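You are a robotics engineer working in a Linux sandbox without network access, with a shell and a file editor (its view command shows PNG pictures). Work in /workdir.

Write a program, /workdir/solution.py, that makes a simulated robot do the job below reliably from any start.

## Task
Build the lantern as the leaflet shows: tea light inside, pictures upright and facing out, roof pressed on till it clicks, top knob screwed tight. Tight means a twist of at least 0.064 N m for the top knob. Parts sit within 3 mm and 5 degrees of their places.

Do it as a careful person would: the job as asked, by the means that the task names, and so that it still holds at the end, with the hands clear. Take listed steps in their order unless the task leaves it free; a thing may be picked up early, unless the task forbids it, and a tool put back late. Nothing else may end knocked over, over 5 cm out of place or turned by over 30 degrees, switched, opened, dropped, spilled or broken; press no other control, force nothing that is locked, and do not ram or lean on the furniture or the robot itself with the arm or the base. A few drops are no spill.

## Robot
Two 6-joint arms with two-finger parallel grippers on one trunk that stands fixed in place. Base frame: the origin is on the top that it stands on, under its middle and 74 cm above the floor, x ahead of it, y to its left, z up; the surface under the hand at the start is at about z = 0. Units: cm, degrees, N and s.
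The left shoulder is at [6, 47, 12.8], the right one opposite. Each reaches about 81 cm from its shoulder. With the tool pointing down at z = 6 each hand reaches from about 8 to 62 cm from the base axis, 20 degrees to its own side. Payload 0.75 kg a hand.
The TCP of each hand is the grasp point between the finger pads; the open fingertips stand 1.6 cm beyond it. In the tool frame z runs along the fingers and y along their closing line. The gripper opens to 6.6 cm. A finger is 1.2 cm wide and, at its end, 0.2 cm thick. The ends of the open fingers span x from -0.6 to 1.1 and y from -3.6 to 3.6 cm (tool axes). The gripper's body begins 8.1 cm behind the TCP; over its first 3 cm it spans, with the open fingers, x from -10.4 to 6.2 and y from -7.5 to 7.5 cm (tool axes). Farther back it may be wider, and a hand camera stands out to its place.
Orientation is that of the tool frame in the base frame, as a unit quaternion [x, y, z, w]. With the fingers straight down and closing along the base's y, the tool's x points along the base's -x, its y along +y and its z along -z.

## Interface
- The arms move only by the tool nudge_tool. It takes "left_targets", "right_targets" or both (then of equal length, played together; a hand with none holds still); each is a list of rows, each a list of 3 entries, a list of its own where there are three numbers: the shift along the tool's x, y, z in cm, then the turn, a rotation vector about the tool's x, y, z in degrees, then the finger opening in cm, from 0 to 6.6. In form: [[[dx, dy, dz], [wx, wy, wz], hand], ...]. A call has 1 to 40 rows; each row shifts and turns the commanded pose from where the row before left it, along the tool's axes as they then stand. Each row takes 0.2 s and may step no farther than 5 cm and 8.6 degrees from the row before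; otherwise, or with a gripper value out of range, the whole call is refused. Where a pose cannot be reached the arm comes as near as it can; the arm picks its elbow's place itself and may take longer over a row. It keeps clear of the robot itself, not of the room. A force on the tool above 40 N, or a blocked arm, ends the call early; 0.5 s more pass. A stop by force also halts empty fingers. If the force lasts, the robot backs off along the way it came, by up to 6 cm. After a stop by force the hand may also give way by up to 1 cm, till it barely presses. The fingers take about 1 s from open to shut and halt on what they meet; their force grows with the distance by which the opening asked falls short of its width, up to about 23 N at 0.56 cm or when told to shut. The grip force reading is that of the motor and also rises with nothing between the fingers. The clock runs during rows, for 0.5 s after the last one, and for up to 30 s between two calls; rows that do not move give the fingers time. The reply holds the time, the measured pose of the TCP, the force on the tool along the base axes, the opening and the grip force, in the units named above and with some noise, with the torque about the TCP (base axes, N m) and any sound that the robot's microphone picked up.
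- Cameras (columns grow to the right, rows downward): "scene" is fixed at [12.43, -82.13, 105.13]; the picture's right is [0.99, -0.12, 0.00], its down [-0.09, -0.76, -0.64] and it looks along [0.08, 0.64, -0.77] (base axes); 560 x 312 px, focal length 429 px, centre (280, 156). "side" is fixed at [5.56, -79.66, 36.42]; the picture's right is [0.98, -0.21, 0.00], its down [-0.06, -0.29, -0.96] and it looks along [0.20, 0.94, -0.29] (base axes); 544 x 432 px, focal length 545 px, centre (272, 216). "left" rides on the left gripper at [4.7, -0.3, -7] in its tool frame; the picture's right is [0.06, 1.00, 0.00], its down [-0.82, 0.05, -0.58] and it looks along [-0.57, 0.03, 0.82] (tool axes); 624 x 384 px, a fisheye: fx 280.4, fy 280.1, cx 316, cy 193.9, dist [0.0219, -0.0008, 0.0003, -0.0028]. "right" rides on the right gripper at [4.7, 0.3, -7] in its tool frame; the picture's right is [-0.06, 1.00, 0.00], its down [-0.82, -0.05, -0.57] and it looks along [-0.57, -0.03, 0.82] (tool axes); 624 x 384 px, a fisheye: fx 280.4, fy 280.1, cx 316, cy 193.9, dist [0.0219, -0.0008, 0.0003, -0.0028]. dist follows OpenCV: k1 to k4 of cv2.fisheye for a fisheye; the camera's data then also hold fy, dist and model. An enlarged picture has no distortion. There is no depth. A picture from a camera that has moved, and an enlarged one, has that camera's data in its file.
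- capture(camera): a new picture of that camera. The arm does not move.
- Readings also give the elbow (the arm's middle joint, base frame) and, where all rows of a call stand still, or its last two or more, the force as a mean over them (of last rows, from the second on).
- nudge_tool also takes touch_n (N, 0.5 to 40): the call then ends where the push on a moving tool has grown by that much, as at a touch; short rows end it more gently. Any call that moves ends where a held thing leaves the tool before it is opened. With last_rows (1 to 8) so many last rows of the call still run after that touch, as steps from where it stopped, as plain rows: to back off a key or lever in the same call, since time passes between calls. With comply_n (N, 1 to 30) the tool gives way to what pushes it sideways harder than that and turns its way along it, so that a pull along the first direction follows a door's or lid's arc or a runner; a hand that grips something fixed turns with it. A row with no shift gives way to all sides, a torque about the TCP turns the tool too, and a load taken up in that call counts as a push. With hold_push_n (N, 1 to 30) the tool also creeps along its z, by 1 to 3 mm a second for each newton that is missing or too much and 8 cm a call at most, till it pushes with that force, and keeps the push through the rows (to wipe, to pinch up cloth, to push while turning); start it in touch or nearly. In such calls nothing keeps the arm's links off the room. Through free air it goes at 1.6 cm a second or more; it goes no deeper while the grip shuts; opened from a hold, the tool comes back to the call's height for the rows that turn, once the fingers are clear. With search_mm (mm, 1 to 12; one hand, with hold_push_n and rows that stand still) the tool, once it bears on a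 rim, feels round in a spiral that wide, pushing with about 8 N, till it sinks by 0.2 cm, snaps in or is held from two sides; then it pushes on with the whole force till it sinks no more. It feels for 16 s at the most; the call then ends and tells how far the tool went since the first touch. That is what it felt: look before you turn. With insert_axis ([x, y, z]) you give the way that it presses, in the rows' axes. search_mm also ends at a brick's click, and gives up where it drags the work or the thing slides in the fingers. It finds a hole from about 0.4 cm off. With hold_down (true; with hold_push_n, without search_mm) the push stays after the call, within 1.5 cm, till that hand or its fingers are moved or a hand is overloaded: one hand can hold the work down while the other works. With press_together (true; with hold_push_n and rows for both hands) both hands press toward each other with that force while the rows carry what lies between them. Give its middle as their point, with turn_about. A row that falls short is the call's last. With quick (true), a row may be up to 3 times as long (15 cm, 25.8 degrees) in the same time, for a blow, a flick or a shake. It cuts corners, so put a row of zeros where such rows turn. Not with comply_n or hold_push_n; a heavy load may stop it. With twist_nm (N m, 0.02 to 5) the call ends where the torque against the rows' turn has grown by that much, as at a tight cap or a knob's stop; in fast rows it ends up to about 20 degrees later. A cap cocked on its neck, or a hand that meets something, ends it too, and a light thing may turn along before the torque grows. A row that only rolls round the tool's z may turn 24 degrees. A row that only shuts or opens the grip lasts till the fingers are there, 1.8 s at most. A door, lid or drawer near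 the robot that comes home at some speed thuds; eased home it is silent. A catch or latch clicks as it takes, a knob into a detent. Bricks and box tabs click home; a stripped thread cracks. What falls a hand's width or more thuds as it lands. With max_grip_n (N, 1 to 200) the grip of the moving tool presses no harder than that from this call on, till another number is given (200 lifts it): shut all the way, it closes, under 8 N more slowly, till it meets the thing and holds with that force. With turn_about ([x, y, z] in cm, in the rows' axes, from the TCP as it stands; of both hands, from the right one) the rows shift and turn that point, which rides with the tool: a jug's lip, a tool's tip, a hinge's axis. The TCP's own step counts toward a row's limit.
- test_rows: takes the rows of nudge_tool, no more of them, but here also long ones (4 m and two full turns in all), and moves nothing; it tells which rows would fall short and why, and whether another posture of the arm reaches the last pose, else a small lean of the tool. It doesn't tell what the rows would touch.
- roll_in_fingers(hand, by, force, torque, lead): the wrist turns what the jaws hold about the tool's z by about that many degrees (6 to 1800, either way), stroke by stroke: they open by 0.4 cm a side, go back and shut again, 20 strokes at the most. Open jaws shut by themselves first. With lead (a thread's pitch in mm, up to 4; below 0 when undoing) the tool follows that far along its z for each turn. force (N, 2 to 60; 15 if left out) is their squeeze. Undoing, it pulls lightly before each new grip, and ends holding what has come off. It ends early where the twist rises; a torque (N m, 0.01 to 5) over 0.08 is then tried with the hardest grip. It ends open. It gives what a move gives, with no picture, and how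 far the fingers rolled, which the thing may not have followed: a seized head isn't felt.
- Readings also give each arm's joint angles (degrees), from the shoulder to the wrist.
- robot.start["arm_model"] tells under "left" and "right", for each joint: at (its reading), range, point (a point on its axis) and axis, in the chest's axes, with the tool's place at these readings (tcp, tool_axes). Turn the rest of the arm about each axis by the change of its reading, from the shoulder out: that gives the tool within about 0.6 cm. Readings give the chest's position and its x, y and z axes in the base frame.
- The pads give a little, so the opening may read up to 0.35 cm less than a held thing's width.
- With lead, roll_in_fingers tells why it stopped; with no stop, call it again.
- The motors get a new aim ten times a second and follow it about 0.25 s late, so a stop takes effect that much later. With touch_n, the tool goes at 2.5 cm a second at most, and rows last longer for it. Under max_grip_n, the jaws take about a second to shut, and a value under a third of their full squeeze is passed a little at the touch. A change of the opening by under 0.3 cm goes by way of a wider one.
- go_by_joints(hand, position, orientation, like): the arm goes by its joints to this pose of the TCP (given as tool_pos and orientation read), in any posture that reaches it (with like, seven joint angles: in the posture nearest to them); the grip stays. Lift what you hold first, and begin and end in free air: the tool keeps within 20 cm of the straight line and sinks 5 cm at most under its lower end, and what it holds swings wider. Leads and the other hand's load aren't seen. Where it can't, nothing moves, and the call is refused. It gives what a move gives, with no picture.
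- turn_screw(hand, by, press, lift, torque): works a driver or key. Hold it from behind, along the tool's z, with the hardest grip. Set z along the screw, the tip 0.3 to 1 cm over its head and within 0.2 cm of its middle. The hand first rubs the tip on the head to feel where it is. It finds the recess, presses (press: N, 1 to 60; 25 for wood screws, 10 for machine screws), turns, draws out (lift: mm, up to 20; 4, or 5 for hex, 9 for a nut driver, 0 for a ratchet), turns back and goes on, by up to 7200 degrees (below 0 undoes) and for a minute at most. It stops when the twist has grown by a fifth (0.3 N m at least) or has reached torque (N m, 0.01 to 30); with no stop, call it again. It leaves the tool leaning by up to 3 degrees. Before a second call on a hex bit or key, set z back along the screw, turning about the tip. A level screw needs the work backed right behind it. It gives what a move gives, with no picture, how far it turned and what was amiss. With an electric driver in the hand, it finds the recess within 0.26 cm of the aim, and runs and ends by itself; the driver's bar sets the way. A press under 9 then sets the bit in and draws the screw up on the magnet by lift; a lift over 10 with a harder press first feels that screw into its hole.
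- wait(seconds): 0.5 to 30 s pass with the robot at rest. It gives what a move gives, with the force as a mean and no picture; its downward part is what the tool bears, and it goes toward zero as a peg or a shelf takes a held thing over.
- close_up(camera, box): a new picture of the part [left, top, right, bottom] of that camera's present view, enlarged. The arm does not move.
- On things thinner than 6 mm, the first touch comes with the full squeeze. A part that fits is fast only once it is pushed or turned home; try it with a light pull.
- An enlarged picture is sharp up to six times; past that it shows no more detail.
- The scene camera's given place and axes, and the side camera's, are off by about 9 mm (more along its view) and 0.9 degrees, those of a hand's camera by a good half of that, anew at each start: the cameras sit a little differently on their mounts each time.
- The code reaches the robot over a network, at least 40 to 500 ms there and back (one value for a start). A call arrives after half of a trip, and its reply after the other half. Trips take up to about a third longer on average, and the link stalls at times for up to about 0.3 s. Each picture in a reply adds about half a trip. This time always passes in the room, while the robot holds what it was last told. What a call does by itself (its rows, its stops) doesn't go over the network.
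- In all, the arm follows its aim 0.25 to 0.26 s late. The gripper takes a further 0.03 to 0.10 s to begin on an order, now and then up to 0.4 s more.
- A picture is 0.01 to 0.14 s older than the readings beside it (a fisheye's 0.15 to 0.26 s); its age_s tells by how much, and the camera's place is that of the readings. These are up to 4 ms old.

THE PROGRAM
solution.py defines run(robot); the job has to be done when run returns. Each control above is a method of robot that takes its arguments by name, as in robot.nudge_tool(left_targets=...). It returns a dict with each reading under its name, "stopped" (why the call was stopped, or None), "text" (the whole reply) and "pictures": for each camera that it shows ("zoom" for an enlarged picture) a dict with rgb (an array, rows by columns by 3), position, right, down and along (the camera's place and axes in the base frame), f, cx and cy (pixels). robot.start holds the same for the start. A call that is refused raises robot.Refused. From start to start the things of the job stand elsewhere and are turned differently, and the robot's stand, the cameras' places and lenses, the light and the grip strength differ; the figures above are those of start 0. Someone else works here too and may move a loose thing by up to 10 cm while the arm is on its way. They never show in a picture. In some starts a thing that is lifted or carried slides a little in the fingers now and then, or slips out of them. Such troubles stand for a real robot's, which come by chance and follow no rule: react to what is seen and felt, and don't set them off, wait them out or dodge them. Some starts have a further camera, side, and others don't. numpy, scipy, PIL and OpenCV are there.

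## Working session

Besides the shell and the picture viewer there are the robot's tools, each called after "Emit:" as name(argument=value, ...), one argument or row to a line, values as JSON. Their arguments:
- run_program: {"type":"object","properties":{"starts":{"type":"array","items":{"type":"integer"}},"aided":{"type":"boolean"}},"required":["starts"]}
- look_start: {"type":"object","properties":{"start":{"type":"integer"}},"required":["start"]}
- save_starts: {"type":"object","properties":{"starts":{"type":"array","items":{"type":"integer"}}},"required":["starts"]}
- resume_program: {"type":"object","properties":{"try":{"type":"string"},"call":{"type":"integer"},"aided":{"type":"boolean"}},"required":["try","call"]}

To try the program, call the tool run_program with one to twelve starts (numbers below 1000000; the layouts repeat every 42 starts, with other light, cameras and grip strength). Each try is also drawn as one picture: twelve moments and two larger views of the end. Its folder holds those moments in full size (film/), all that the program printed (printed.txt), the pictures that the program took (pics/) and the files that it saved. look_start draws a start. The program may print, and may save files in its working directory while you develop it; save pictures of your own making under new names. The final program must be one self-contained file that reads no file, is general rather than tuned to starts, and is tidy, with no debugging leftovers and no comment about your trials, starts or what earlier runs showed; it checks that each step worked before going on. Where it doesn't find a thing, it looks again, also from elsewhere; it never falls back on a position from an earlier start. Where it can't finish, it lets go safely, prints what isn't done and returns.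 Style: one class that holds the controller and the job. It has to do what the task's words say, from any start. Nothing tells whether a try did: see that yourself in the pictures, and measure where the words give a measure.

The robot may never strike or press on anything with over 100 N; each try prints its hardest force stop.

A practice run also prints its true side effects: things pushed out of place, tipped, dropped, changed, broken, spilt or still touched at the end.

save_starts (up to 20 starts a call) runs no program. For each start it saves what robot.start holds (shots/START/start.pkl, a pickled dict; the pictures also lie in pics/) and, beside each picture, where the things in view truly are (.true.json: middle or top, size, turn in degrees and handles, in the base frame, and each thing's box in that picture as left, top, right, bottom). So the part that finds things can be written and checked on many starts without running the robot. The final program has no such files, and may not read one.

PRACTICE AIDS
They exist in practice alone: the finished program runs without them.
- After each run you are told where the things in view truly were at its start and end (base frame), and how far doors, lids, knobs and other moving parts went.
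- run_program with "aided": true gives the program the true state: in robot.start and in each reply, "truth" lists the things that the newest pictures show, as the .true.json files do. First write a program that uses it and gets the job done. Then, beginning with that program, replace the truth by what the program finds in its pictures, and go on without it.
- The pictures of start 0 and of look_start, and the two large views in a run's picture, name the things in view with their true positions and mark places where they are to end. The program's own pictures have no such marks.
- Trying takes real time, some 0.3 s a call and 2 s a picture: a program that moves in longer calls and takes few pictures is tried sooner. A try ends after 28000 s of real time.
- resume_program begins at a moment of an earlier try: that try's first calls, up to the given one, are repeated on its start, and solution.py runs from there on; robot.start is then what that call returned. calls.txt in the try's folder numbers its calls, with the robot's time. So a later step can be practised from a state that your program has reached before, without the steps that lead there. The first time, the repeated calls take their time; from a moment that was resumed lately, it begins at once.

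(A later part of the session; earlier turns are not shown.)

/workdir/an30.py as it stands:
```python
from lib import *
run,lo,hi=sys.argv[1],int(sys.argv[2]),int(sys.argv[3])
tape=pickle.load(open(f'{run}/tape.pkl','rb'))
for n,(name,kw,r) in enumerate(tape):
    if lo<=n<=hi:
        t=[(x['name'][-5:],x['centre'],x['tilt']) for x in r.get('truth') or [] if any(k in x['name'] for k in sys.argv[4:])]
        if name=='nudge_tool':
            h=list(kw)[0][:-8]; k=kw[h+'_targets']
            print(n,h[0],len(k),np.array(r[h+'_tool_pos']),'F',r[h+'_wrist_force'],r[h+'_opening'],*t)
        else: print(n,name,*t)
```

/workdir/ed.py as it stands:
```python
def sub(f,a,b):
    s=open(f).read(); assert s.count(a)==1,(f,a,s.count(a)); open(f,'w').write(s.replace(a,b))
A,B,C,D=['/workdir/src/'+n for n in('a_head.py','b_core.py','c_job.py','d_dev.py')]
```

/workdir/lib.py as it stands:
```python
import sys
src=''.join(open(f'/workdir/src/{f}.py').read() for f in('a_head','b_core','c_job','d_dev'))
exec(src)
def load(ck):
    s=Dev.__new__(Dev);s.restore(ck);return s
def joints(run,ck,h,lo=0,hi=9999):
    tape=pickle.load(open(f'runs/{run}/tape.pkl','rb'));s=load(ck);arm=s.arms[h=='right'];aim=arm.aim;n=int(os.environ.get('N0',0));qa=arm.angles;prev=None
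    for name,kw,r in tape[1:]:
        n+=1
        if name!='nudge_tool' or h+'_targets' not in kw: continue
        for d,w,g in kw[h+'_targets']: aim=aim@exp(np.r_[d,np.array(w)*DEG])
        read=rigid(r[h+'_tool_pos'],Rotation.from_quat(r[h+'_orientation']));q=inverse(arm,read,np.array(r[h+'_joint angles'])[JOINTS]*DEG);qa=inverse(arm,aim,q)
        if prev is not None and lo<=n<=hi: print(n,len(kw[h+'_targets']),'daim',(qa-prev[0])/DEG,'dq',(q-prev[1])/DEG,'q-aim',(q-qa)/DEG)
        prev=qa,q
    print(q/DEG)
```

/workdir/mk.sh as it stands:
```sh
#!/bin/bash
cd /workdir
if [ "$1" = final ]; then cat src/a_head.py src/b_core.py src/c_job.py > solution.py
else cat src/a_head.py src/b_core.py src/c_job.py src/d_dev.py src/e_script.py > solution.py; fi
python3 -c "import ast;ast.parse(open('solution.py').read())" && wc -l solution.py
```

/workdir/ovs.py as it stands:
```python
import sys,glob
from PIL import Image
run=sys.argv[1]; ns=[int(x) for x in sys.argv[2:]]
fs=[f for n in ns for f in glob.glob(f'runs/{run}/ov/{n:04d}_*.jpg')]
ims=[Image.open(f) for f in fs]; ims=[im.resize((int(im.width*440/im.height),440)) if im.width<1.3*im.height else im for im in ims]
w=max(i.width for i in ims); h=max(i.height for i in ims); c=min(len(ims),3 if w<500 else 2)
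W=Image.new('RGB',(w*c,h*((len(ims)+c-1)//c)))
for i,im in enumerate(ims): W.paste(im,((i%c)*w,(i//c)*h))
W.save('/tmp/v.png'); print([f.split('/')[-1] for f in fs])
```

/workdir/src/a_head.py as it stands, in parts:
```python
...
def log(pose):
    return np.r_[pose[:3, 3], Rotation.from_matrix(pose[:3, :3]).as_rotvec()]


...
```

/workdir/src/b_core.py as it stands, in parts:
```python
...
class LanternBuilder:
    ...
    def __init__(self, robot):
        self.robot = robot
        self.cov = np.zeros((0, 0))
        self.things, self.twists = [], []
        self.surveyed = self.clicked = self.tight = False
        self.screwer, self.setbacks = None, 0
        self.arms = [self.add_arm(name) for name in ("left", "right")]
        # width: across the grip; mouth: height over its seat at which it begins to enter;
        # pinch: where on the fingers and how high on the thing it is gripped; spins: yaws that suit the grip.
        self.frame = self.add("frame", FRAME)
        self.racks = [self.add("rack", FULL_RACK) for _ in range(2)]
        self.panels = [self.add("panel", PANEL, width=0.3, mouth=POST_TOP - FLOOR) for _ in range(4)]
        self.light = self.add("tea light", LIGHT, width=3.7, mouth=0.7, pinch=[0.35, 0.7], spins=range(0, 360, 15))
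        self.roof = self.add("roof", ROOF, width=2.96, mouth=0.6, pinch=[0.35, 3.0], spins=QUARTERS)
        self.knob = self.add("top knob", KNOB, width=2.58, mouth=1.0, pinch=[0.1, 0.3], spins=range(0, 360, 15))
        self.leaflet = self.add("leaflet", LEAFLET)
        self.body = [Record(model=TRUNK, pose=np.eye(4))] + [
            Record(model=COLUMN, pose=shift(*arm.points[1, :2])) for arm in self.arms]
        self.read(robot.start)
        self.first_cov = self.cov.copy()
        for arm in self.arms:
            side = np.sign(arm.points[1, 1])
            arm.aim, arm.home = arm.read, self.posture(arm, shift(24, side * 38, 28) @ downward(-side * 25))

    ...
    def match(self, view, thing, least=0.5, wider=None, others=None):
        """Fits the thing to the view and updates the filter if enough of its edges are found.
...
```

```bash
cd /workdir && python3 ovs.py 051_start91 58 59 108 && python3 an30.py runs/051_start91 56 70 light frame; grep -n "W\[" runs/051_start91/log.txt | tail -8 | cut -c1-170; for s in 123 106 98; do grep -E "W\[|leave|tea light ok" runs/051_start$s/log.txt | tail -12 | cut -c1-150; echo; done
```

```text
['0058_left.jpg', '0059_right.jpg', '0108_right.jpg']
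56 l 2 [25.08  4.9   5.3 ] F [0.5, -1.9, 4.0] 3.57 ('light', [24.5, 5.0, 5.4], 1) ('frame', [24.5, 5.0, 5.1], 0)
57 l 2 [25.07  4.94  5.08] F [1.0, -1.8, 4.0] 3.57 ('light', [24.5, 5.0, 5.2], 1) ('frame', [24.5, 5.0, 5.1], 0)
58 close_up ('light', [24.5, 5.0, 5.2], 1) ('frame', [24.5, 5.0, 5.1], 0)
59 close_up ('light', [24.5, 5.0, 5.2], 1) ('frame', [24.5, 5.0, 5.1], 0)
60 l 2 [25.09  4.89  4.77] F [0.5, -2.4, 3.7] 3.57 ('light', [24.5, 5.0, 4.9], 1) ('frame', [24.5, 5.0, 5.1], 0)
61 l 2 [25.07  4.93  4.52] F [0.8, -1.7, 3.6] 3.57 ('light', [24.5, 5.0, 4.7], 1) ('frame', [24.5, 5.0, 5.1], 0)
62 l 2 [25.17  4.91  4.25] F [0.7, -1.7, 4.6] 3.57 ('light', [24.6, 5.0, 4.4], 0) ('frame', [24.5, 5.0, 5.1], 0)
63 l 2 [25.13  4.97  4.09] F [-1.4, 5.2, 5.6] 3.57 ('light', [24.6, 5.1, 4.2], 0) ('frame', [24.5, 5.0, 5.1], 0)
64 l 2 [25.13  4.97  4.08] F [-1.0, 3.6, 7.4] 3.57 ('light', [24.6, 5.1, 4.2], 0) ('frame', [24.5, 5.0, 5.1], 0)
65 l 2 [25.13  4.96  4.08] F [-0.6, 2.4, 11.1] 3.57 ('light', [24.6, 5.1, 4.2], 0) ('frame', [24.5, 5.0, 5.1], 0)
66 l 2 [24.87  5.2   4.2 ] F [0.8, 1.2, -3.7] 3.57 ('light', [24.3, 5.3, 4.3], 2) ('frame', [24.4, 5.1, 5.1], 0)
67 l 2 [24.87  5.27  4.59] F [0.4, -0.1, -4.4] 3.57 ('light', [24.3, 5.3, 4.7], 2) ('frame', [24.4, 5.1, 5.1], 0)
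68 l 2 [24.92  5.09  5.48] F [0.3, -0.5, -5.9] 3.57 ('light', [24.4, 5.2, 5.6], 1) ('frame', [24.4, 5.1, 5.1], 0)
69 l 2 [24.98  4.95  6.48] F [0.0, 0.5, -5.5] 3.57 ('light', [24.4, 5.0, 6.6], 1) ('frame', [24.4, 5.1, 5.1], 0)
70 l 2 [25.02  4.7   6.52] F [2.4, -4.7, -0.8] 3.57 ('light', [24.5, 4.8, 6.6], 1) ('frame', [24.4, 5.1, 5.1], 0)
289:   W[195] tea light True [ 0.04 -0.    1.56 -0.17 -0.11  0.11] hand [0.35 0.02 1.88] [ -5.26   0.48 -57.05]
311:   W[213] tea light True [-0.05  0.16  1.26  0.42  0.22  0.21] hand [0.35 0.02 1.88] [ -5.26   0.45 -57.05]
332:   W[230] tea light True [ 0.   -0.14  1.34 -0.29 -0.04  0.11] hand [0.35 0.02 1.88] [ -5.3    0.43 -57.05]
353:   W[247] tea light True [ 0.07 -0.04  1.42 -0.35 -0.16  0.23] hand [0.35 0.02 1.87] [ -5.29   0.42 -57.05]
439:   W[306] tea light True [ 0.18 -0.05 11.2  -0.21 -1.61  0.51] hand [0.29 0.02 2.2 ] [ -3.91  -0.15 -57.16]
453:   W[316] tea light True [-0.03  0.03  1.43  0.02  0.39  0.2 ] hand [0.3  0.02 2.18] [ -4.25  -0.06 -57.14]
463:   W[323] tea light True [-0.04 -0.04  0.16 -0.24  0.12 -0.13] hand [0.32 0.01 2.17] [ -4.36  -0.03 -57.13]
473:   W[331] tea light True [-0.05  0.04  0.08  0.24  0.06 -0.  ] hand [ 1.04 -0.5  11.9 ] [ -3.46   1.08 -57.18]
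   m[49] l f574 tea light ok sup 0.71 n 131 chi 0 [ 0.02  0.02 -0.02  0.11  0.38 -0.01]
   m[50] r f513 tea light ok sup 0.65 n 25 chi 5 [ 0.06 -0.02 -0.06  0.05  0.44  0.01]
   W[50] tea light True [ 0.11  0.11 11.01  0.67  0.37  0.47] hand [0.47 0.02 2.28] [ -5.65   0.08 -57.02]
   m[61] l f373 tea light ok sup 0.72 n 128 chi 0 [-0.    0.    0.    0.01  0.43 -0.  ]
   W[62] tea light True [ 0.09  0.1   1.43 -0.18 -0.99 -0.09] hand [0.47 0.03 2.28] [ -5.86   0.09 -57.  ]
   m[68] l f388 tea light ok sup 0.71 n 102 chi 0 [-0.08 -0.01  0.08  0.09  0.2   0.  ]
   m[69] r f800 tea light ok sup 0.94 n 22 chi 6 [-0.07  0.01  0.03  0.01 -0.08 -0.  ]
   W[69] tea light True [-0.07  0.03  0.26 -0.1   0.04  0.08] hand [0.49 0.03 2.25] [ -5.92   0.02 -56.99]
## [72] leave [ 0.05 -0.07 -0.07  0.17 -0.16  0.13]
   m[78] l f562 tea light ok sup 0.90 n 135 chi 7 [-0.09 -0.04  0.16 -0.09  0.03  0.  ]
   m[79] r f795 tea light ok sup 0.81 n 127 chi 9 [ 0.02  0.06 -0.09  0.32  0.04 -0.01]
   W[79] tea light True [-0.07  0.    0.06  0.18  0.05  0.01] hand [ 0.93  0.09 12.15] [ -4.01  -0.13 -57.15]

   m[51] r f711 tea light ok sup 0.75 n 58 chi 1 [ 0.02  0.01 -0.03 -0.    0.21 -0.01]
   W[51] tea light True [-0.11  0.2  10.87  0.34  0.26 -0.42] hand [0.46 0.01 2.35] [ -5.29   0.1  -57.05]
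   m[60] l f383 tea light ok sup 0.85 n 129 chi 1 [ 0.    0.    0.01 -0.03 -0.2  -0.  ]
   m[61] r f1100 tea light ok sup 0.95 n 63 chi 2 [ 0.01 -0.02 -0.04 -0.04 -0.02  0.  ]
   W[61] tea light True [ 0.07  0.08  1.34 -0.06 -0.4   0.14] hand [0.45 0.01 2.35] [ -5.11   0.16 -57.07]
   m[67] l f388 tea light ok sup 0.85 n 100 chi 0 [-0.1  -0.01  0.09  0.04  0.73  0.01]
   m[68] r f1093 tea light ok sup 0.94 n 25 chi 11 [ 0.03 -0.03 -0.09 -0.06 -0.1   0.02]
   W[68] tea light True [-0.08 -0.05  0.12 -0.09  0.34  0.04] hand [ 0.48 -0.    2.33] [ -5.25   0.25 -57.05]
## [69] leave [-0.11 -0.01  0.03  0.02  0.34  0.04]
   m[75] l f512 tea light ok sup 0.92 n 132 chi 8 [-0.11  0.08  0.14 -0.13  0.4   0.  ]
   m[76] r f1093 tea light ok sup 0.84 n 127 chi 9 [ 0.01 -0.07 -0.06  0.1  -0.26 -0.  ]
   W[76] tea light True [-0.09  0.04  0.07 -0.03  0.15  0.  ] hand [ 1.26 -0.21 12.34] [ -4.81   1.42 -57.08]

   m[50] r f708 tea light ok sup 0.76 n 49 chi 1 [ 0.02 -0.   -0.04 -0.04  0.07 -0.01]
   W[50] tea light True [-0.05 -0.05 10.82 -0.09 -0.15 -0.41] hand [0.26 0.   2.21] [ -5.07   0.62 -57.07]
   m[59] l f388 tea light ok sup 0.82 n 124 chi 0 [-0.01  0.    0.02  0.08 -0.11  0.01]
   m[60] r f1098 tea light ok sup 0.96 n 59 chi 1 [-0.01 -0.02 -0.03 -0.03 -0.06  0.  ]
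   W[60] tea light True [ 0.09 -0.09  1.43 -0.02 -0.32 -0.34] hand [0.27 0.   2.2 ] [ -5.16   0.55 -57.06]
   m[66] l f386 tea light ok sup 0.81 n 97 chi 0 [-0.13  0.01  0.12  0.2   0.58  0.01]
   m[67] r f1096 tea light ok sup 0.92 n 21 chi 5 [ 0.03 -0.03 -0.06 -0.09 -0.03  0.  ]
   W[67] tea light True [ 0.07  0.01  0.19 -0.01  0.16  0.15] hand [ 0.3  -0.    2.17] [ -5.2    0.48 -57.06]
## [69] leave [ 0.09 -0.04  0.14 -0.23  0.04  0.03]
   m[75] l f539 tea light ok sup 0.94 n 134 chi 14 [-0.06  0.05  0.22 -0.21  0.72  0.  ]
   m[76] r f1097 tea light ok sup 0.83 n 128 chi 20 [ 0.05 -0.1  -0.12  0.03 -0.35 -0.  ]
   W[76] tea light True [-0.01  0.01  0.1  -0.16  0.34  0.  ] hand [ 1.1  -0.51 12.15] [ -4.96   1.66 -57.06]
```

View /tmp/v.png

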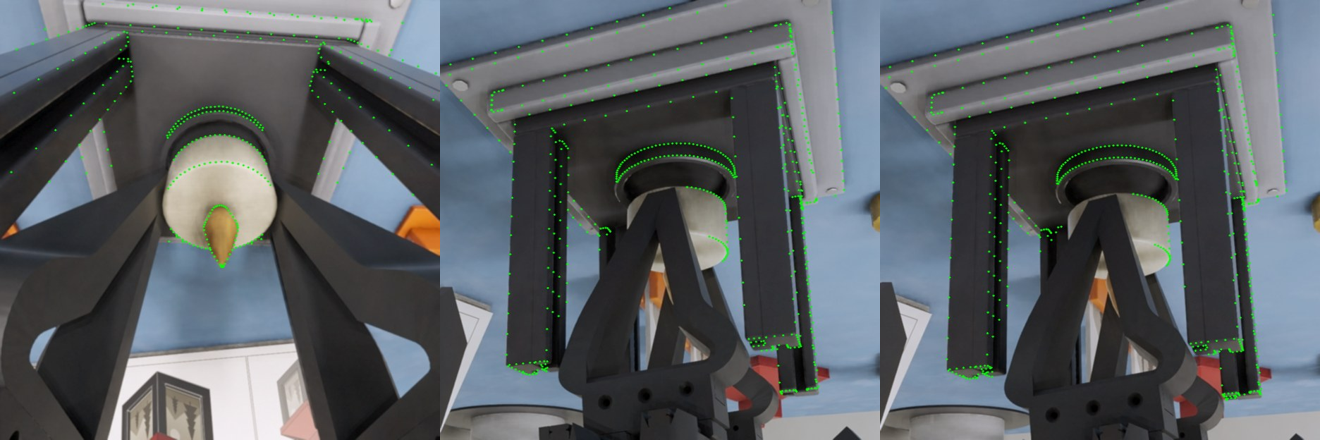

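```bash
cd /workdir && cat > an33.py <<'E'
import glob,re,numpy as np,collections
R=collections.defaultdict(list)
for f in sorted(glob.glob('runs/03[3-9]*_start*/log.txt')+glob.glob('runs/0[45]*_start*/log.txt')):
    cur=None
    for l in open(f):
        m=re.match(r'## \[(\d+)\] grasp (.*?) (left|right) at',l)
        if m: cur=m.group(2); last=None; continue
        if l.startswith('Setback'): cur=None
        m=re.match(r'\s+st\[(\d+)\]\s+(\S+) off \[(.*?)\] lag .* F \[(.*?)\] (\S+)',l)
        if m and cur:
            if float(m.group(2))==1.0 and last: R[cur].append(last); cur=None
            else: last=(float(m.group(3).split()[2]),float(m.group(4).split(',')[2]),f.split('/')[1])
for n,r in R.items():
    z=np.array([x[0] for x in r]); print(n,len(z),np.percentile(z,[0,3,10,25,50,75,90,100]).round(2),'below -0.2:',(z<-0.2).sum(), sorted(r)[:4])
E
python3 an33.py
```

```text
tea light 71 [-0.48 -0.33 -0.19 -0.14 -0.04  0.    0.03  0.05] below -0.2: 6 [(-0.48, 0.8, '034_start45'), (-0.45, 0.0, '051_start91'), (-0.34, 2.4, '039_start91'), (-0.27, 1.7, '038_start88')]
panel 264 [-0.42 -0.27 -0.19 -0.11 -0.05  0.02  0.04  0.05] below -0.2: 21 [(-0.42, 2.7, '034_start46'), (-0.35, 0.1, '039_start91'), (-0.34, 2.6, '039_start96'), (-0.32, 0.9, '037_start67')]
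roof 66 [-0.31 -0.24 -0.18 -0.13 -0.03  0.02  0.04  0.05] below -0.2: 6 [(-0.31, 2.8, '034_start44'), (-0.25, 2.6, '034_start51'), (-0.24, 3.3, '034_start19'), (-0.24, 4.3, '035_start55')]
top knob 95 [-0.34 -0.26 -0.19 -0.14 -0.07 -0.    0.03  0.05] below -0.2: 8 [(-0.34, 1.2, '037_start75'), (-0.32, 1.4, '034_start49'), (-0.29, 0.3, '034_start47'), (-0.25, 1.2, '037_start74')]
```

```bash
cd /workdir && python3 - <<'E'
from ed import *
sub(B,'pinch=[0.35, 0.7]','pinch=[0.35, 0.9]')
E
./mk.sh
```

```text
1619 solution.py
```

Emit:
run_program(
  starts=[91,45,94,51,49,54,88,86],
  aided=true,
)

```text
start 91: the program ran to its end; ended at 138 s after 74 calls; force stops 0; side effects: none; picture: runs/052_start91/film.png
truly, at the start (base frame, cm): electric tea light middle [12.1, -6.1, 2.0], turned -149.0 degrees; picture panel middle [29.5, 30.0, 4.4], turned -90.0 degrees; picture panel middle [29.5, 20.0, 4.4], turned -90.0 degrees; picture panel middle [29.5, -10.0, 4.4], turned -90.0 degrees; picture panel middle [29.5, -20.0, 4.4], turned -90.0 degrees; lantern roof middle [27.7, 45.8, 2.8], turned 125.0 degrees; top knob middle [15.9, 13.3, 1.7], turned -173.0 degrees; lantern frame middle [24.5, 5.0, 5.1], turned -90.0 degrees; leaflet middle [55.2, 1.1, 13.3], turned -77.0 degrees
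truly, at the end (base frame, cm): electric tea light middle [24.4, 5.1, 3.8], turned -149.0 degrees; picture panel middle [29.5, 30.0, 4.4], turned -90.0 degrees; picture panel middle [29.5, 20.0, 4.4], turned -90.0 degrees; picture panel middle [29.5, -10.0, 4.4], turned -90.0 degrees; picture panel middle [29.5, -20.0, 4.4], turned -90.0 degrees; lantern roof middle [27.7, 45.8, 2.8], turned 125.0 degrees; top knob middle [15.9, 13.3, 1.7], turned -173.0 degrees; lantern frame middle [24.5, 5.1, 5.1], turned -90.0 degrees
The lantern is built.
calls 74 pictures 27 cpu 13 clock 137.5

start 45: the program ran to its end; ended at 125 s after 75 calls; force stops 0; side effects: none; picture: runs/052_start45/film.png
truly, at the start (base frame, cm): electric tea light middle [35.3, -6.7, 2.0], turned -45.0 degrees; picture panel middle [29.5, 30.0, 4.4], turned -90.0 degrees; picture panel middle [29.5, 20.0, 4.4], turned -90.0 degrees; picture panel middle [29.5, -10.0, 4.4], turned -90.0 degrees; picture panel middle [29.5, -20.0, 4.4], turned -90.0 degrees; lantern roof middle [17.4, 29.3, 2.8], turned -148.0 degrees; top knob middle [11.8, 8.8, 1.7], turned 28.0 degrees; lantern frame middle [24.5, 5.0, 5.1], turned -90.0 degrees; leaflet middle [54.2, -1.8, 13.3], turned -87.0 degrees
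truly, at the end (base frame, cm): electric tea light middle [24.6, 5.0, 3.8], turned -104.0 degrees; picture panel middle [29.5, 30.0, 4.4], turned -90.0 degrees; picture panel middle [29.5, 20.0, 4.4], turned -90.0 degrees; picture panel middle [29.5, -10.0, 4.4], turned -90.0 degrees; picture panel middle [29.5, -20.0, 4.4], turned -90.0 degrees; lantern roof middle [17.4, 29.3, 2.8], turned -148.0 degrees; top knob middle [11.8, 8.8, 1.7], turned 28.0 degrees; lantern frame middle [24.5, 4.9, 5.1], turned -90.0 degrees
The lantern is built.
calls 75 pictures 28 cpu 14 clock 125.4

start 94: the program ran to its end; ended at 177 s after 116 calls; force stops 0; side effects: none; picture: runs/052_start94/film.png
truly, at the start (base frame, cm): electric tea light middle [4.5, -12.3, 2.0], turned -108.0 degrees; picture panel middle [24.5, 25.0, 4.4], turned -90.0 degrees; picture panel middle [24.5, 15.0, 4.4], turned -90.0 degrees; picture panel middle [24.5, -15.0, 4.4], turned -90.0 degrees; picture panel middle [24.5, -25.0, 4.4], turned -90.0 degrees; lantern roof middle [6.1, 29.7, 2.8], turned -11.0 degrees; top knob middle [7.6, 6.4, 1.7], turned 166.0 degrees; lantern frame middle [19.5, 0.0, 5.1], turned -90.0 degrees; leaflet middle [41.2, -9.3, 13.3], turned -82.0 degrees
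truly, at the end (base frame, cm): electric tea light middle [19.4, -0.1, 3.8], turned -101.0 degrees; picture panel middle [24.5, 25.0, 4.4], turned -90.0 degrees; picture panel middle [24.5, 15.0, 4.4], turned -90.0 degrees; picture panel middle [24.5, -15.0, 4.4], turned -90.0 degrees; picture panel middle [24.5, -25.0, 4.4], turned -90.0 degrees; lantern roof middle [6.1, 29.7, 2.8], turned -11.0 degrees; top knob middle [7.6, 6.4, 1.7], turned 166.0 degrees; leaflet middle [41.2, -9.3, 13.3], turned -82.0 degrees; stock carton middle [56.5, -54.0, 5.5], turned -85.0 degrees; filament spool middle [56.5, 54.0, 3.3], turned 36.0 degrees
The lantern is built.
calls 116 pictures 33 cpu 17 clock 177.1

start 51: the program ran to its end; ended at 241 s after 161 calls; force stops 0; side effects: none; picture: runs/052_start51/film.png
truly, at the start (base frame, cm): electric tea light middle [16.2, -14.9, 2.0], turned 89.0 degrees; picture panel middle [24.5, 30.0, 4.4], turned -90.0 degrees; picture panel middle [24.5, 20.0, 4.4], turned -90.0 degrees; picture panel middle [24.5, -10.0, 4.4], turned -90.0 degrees; picture panel middle [24.5, -20.0, 4.4], turned -90.0 degrees; lantern roof middle [5.4, 20.4, 2.8], turned -169.0 degrees; top knob middle [35.4, 19.1, 1.7], turned 42.0 degrees; leaflet middle [44.6, -7.1, 13.3], turned -74.0 degrees; lantern frame middle [19.5, 5.0, 5.1], turned -90.0 degrees
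truly, at the end (base frame, cm): electric tea light middle [19.5, 4.9, 3.8], turned 176.0 degrees; picture panel middle [24.5, 30.0, 4.4], turned -90.0 degrees; picture panel middle [24.5, 20.0, 4.4], turned -90.0 degrees; picture panel middle [24.5, -10.0, 4.4], turned -90.0 degrees; picture panel middle [24.5, -20.0, 4.4], turned -90.0 degrees; lantern roof middle [5.4, 20.4, 2.8], turned -169.0 degrees; top knob middle [35.4, 19.1, 1.7], turned 42.0 degrees; stock carton middle [56.5, -49.0, 5.5], turned -85.0 degrees; leaflet middle [44.6, -7.1, 13.3], turned -74.0 degrees; lantern frame middle [19.5, 4.9, 5.1], turned -90.0 degrees
The lantern is built.
calls 161 pictures 37 cpu 20 clock 240.9

start 49: the program ran to its end; ended at 134 s after 76 calls; force stops 0; side effects: none; picture: runs/052_start49/film.png
truly, at the start (base frame, cm): electric tea light middle [12.1, -6.1, 2.0], turned -149.0 degrees; picture panel middle [29.5, 30.0, 4.4], turned -90.0 degrees; picture panel middle [29.5, 20.0, 4.4], turned -90.0 degrees; picture panel middle [29.5, -10.0, 4.4], turned -90.0 degrees; picture panel middle [29.5, -20.0, 4.4], turned -90.0 degrees; lantern roof middle [27.7, 45.8, 2.8], turned 125.0 degrees; top knob middle [15.9, 13.3, 1.7], turned -173.0 degrees; lantern frame middle [24.5, 5.0, 5.1], turned -90.0 degrees; leaflet middle [55.2, 1.1, 13.3], turned -77.0 degrees
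truly, at the end (base frame, cm): electric tea light middle [24.5, 5.0, 3.8], turned -149.0 degrees; picture panel middle [29.5, 30.0, 4.4], turned -90.0 degrees; picture panel middle [29.5, 20.0, 4.4], turned -90.0 degrees; picture panel middle [29.5, -10.0, 4.4], turned -90.0 degrees; picture panel middle [29.5, -20.0, 4.4], turned -90.0 degrees; lantern roof middle [27.7, 45.8, 2.8], turned 125.0 degrees; top knob middle [15.9, 13.3, 1.7], turned -173.0 degrees; lantern frame middle [24.4, 5.0, 5.1], turned -90.0 degrees
The lantern is built.
calls 76 pictures 28 cpu 14 clock 134.2

start 54: the program ran to its end; ended at 147 s after 79 calls; force stops 0; side effects: none; picture: runs/052_start54/film.png
truly, at the start (base frame, cm): electric tea light middle [9.2, -10.9, 2.0], turned -69.0 degrees; picture panel middle [24.5, 25.0, 4.4], turned -90.0 degrees; picture panel middle [24.5, 15.0, 4.4], turned -90.0 degrees; picture panel middle [24.5, -15.0, 4.4], turned -90.0 degrees; picture panel middle [24.5, -25.0, 4.4], turned -90.0 degrees; lantern roof middle [6.6, 31.5, 2.8], turned 100.0 degrees; top knob middle [29.2, -4.8, 1.7], turned 31.0 degrees; lantern frame middle [19.5, 0.0, 5.1], turned -90.0 degrees; leaflet middle [47.8, -2.3, 13.3], turned -84.0 degrees; stock carton middle [56.5, -54.0, 5.5], turned -85.0 degrees
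truly, at the end (base frame, cm): electric tea light middle [19.5, -0.2, 3.8], turned -69.0 degrees; picture panel middle [24.5, 25.0, 4.4], turned -90.0 degrees; picture panel middle [24.5, 15.0, 4.4], turned -90.0 degrees; picture panel middle [24.5, -15.0, 4.4], turned -90.0 degrees; picture panel middle [24.5, -25.0, 4.4], turned -90.0 degrees; lantern roof middle [6.6, 31.5, 2.8], turned 100.0 degrees; top knob middle [29.2, -4.8, 1.7], turned 31.0 degrees; stock carton middle [56.5, -54.0, 5.5], turned -85.0 degrees; filament spool middle [56.5, 54.0, 3.3], turned 36.0 degrees
The lantern is built.
calls 79 pictures 29 cpu 15 clock 146.8

start 88: the program ran to its end; ended at 132 s after 79 calls; force stops 0; side effects: none; picture: runs/052_start88/film.png
truly, at the start (base frame, cm): electric tea light middle [17.5, -18.7, 2.0], turned -150.0 degrees; picture panel middle [29.5, 25.0, 4.4], turned -90.0 degrees; picture panel middle [29.5, 15.0, 4.4], turned -90.0 degrees; picture panel middle [29.5, -15.0, 4.4], turned -90.0 degrees; picture panel middle [29.5, -25.0, 4.4], turned -90.0 degrees; lantern roof middle [24.7, 36.8, 2.8], turned -159.0 degrees; top knob middle [11.4, 0.8, 1.7], turned 112.0 degrees; leaflet middle [42.9, -2.6, 13.3], turned -90.0 degrees; lantern frame middle [24.5, 0.0, 5.1], turned -90.0 degrees; stock carton middle [61.5, -54.0, 5.5], turned -85.0 degrees
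truly, at the end (base frame, cm): electric tea light middle [24.4, 0.0, 3.8], turned -151.0 degrees; picture panel middle [29.5, 25.0, 4.4], turned -90.0 degrees; picture panel middle [29.5, 15.0, 4.4], turned -90.0 degrees; picture panel middle [29.5, -15.0, 4.4], turned -90.0 degrees; picture panel middle [29.5, -25.0, 4.4], turned -90.0 degrees; lantern roof middle [24.7, 36.8, 2.8], turned -159.0 degrees; top knob middle [11.4, 0.8, 1.7], turned 112.0 degrees; leaflet middle [42.9, -2.6, 13.3], turned -90.0 degrees
The lantern is built.
calls 79 pictures 27 cpu 14 clock 132.2

start 86: the program ran to its end; ended at 138 s after 80 calls; force stops 0; side effects: none; picture: runs/052_start86/film.png
truly, at the start (base frame, cm): electric tea light middle [37.2, 17.8, 2.0], turned -179.0 degrees; picture panel middle [29.5, 30.0, 4.4], turned -90.0 degrees; picture panel middle [29.5, 20.0, 4.4], turned -90.0 degrees; picture panel middle [29.5, -10.0, 4.4], turned -90.0 degrees; picture panel middle [29.5, -20.0, 4.4], turned -90.0 degrees; lantern roof middle [20.5, 36.9, 2.8], turned -34.0 degrees; top knob middle [8.3, 10.6, 1.7], turned 176.0 degrees; lantern frame middle [24.5, 5.0, 5.1], turned -90.0 degrees; leaflet middle [54.9, 13.4, 13.3], turned -90.0 degrees
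truly, at the end (base frame, cm): electric tea light middle [24.4, 5.0, 3.8], turned -180.0 degrees; picture panel middle [29.5, 30.0, 4.4], turned -90.0 degrees; picture panel middle [29.5, 20.0, 4.4], turned -90.0 degrees; picture panel middle [29.5, -10.0, 4.4], turned -90.0 degrees; picture panel middle [29.5, -20.0, 4.4], turned -90.0 degrees; lantern roof middle [20.5, 36.9, 2.8], turned -34.0 degrees; top knob middle [8.3, 10.6, 1.7], turned 176.0 degrees; lantern frame middle [24.4, 5.0, 5.1], turned -90.0 degrees; leaflet middle [54.9, 13.4, 13.3], turned -90.0 degrees; stock carton middle [61.5, -49.0, 5.5], turned -85.0 degrees
The lantern is built.
calls 80 pictures 28 cpu 12 clock 137.6
```

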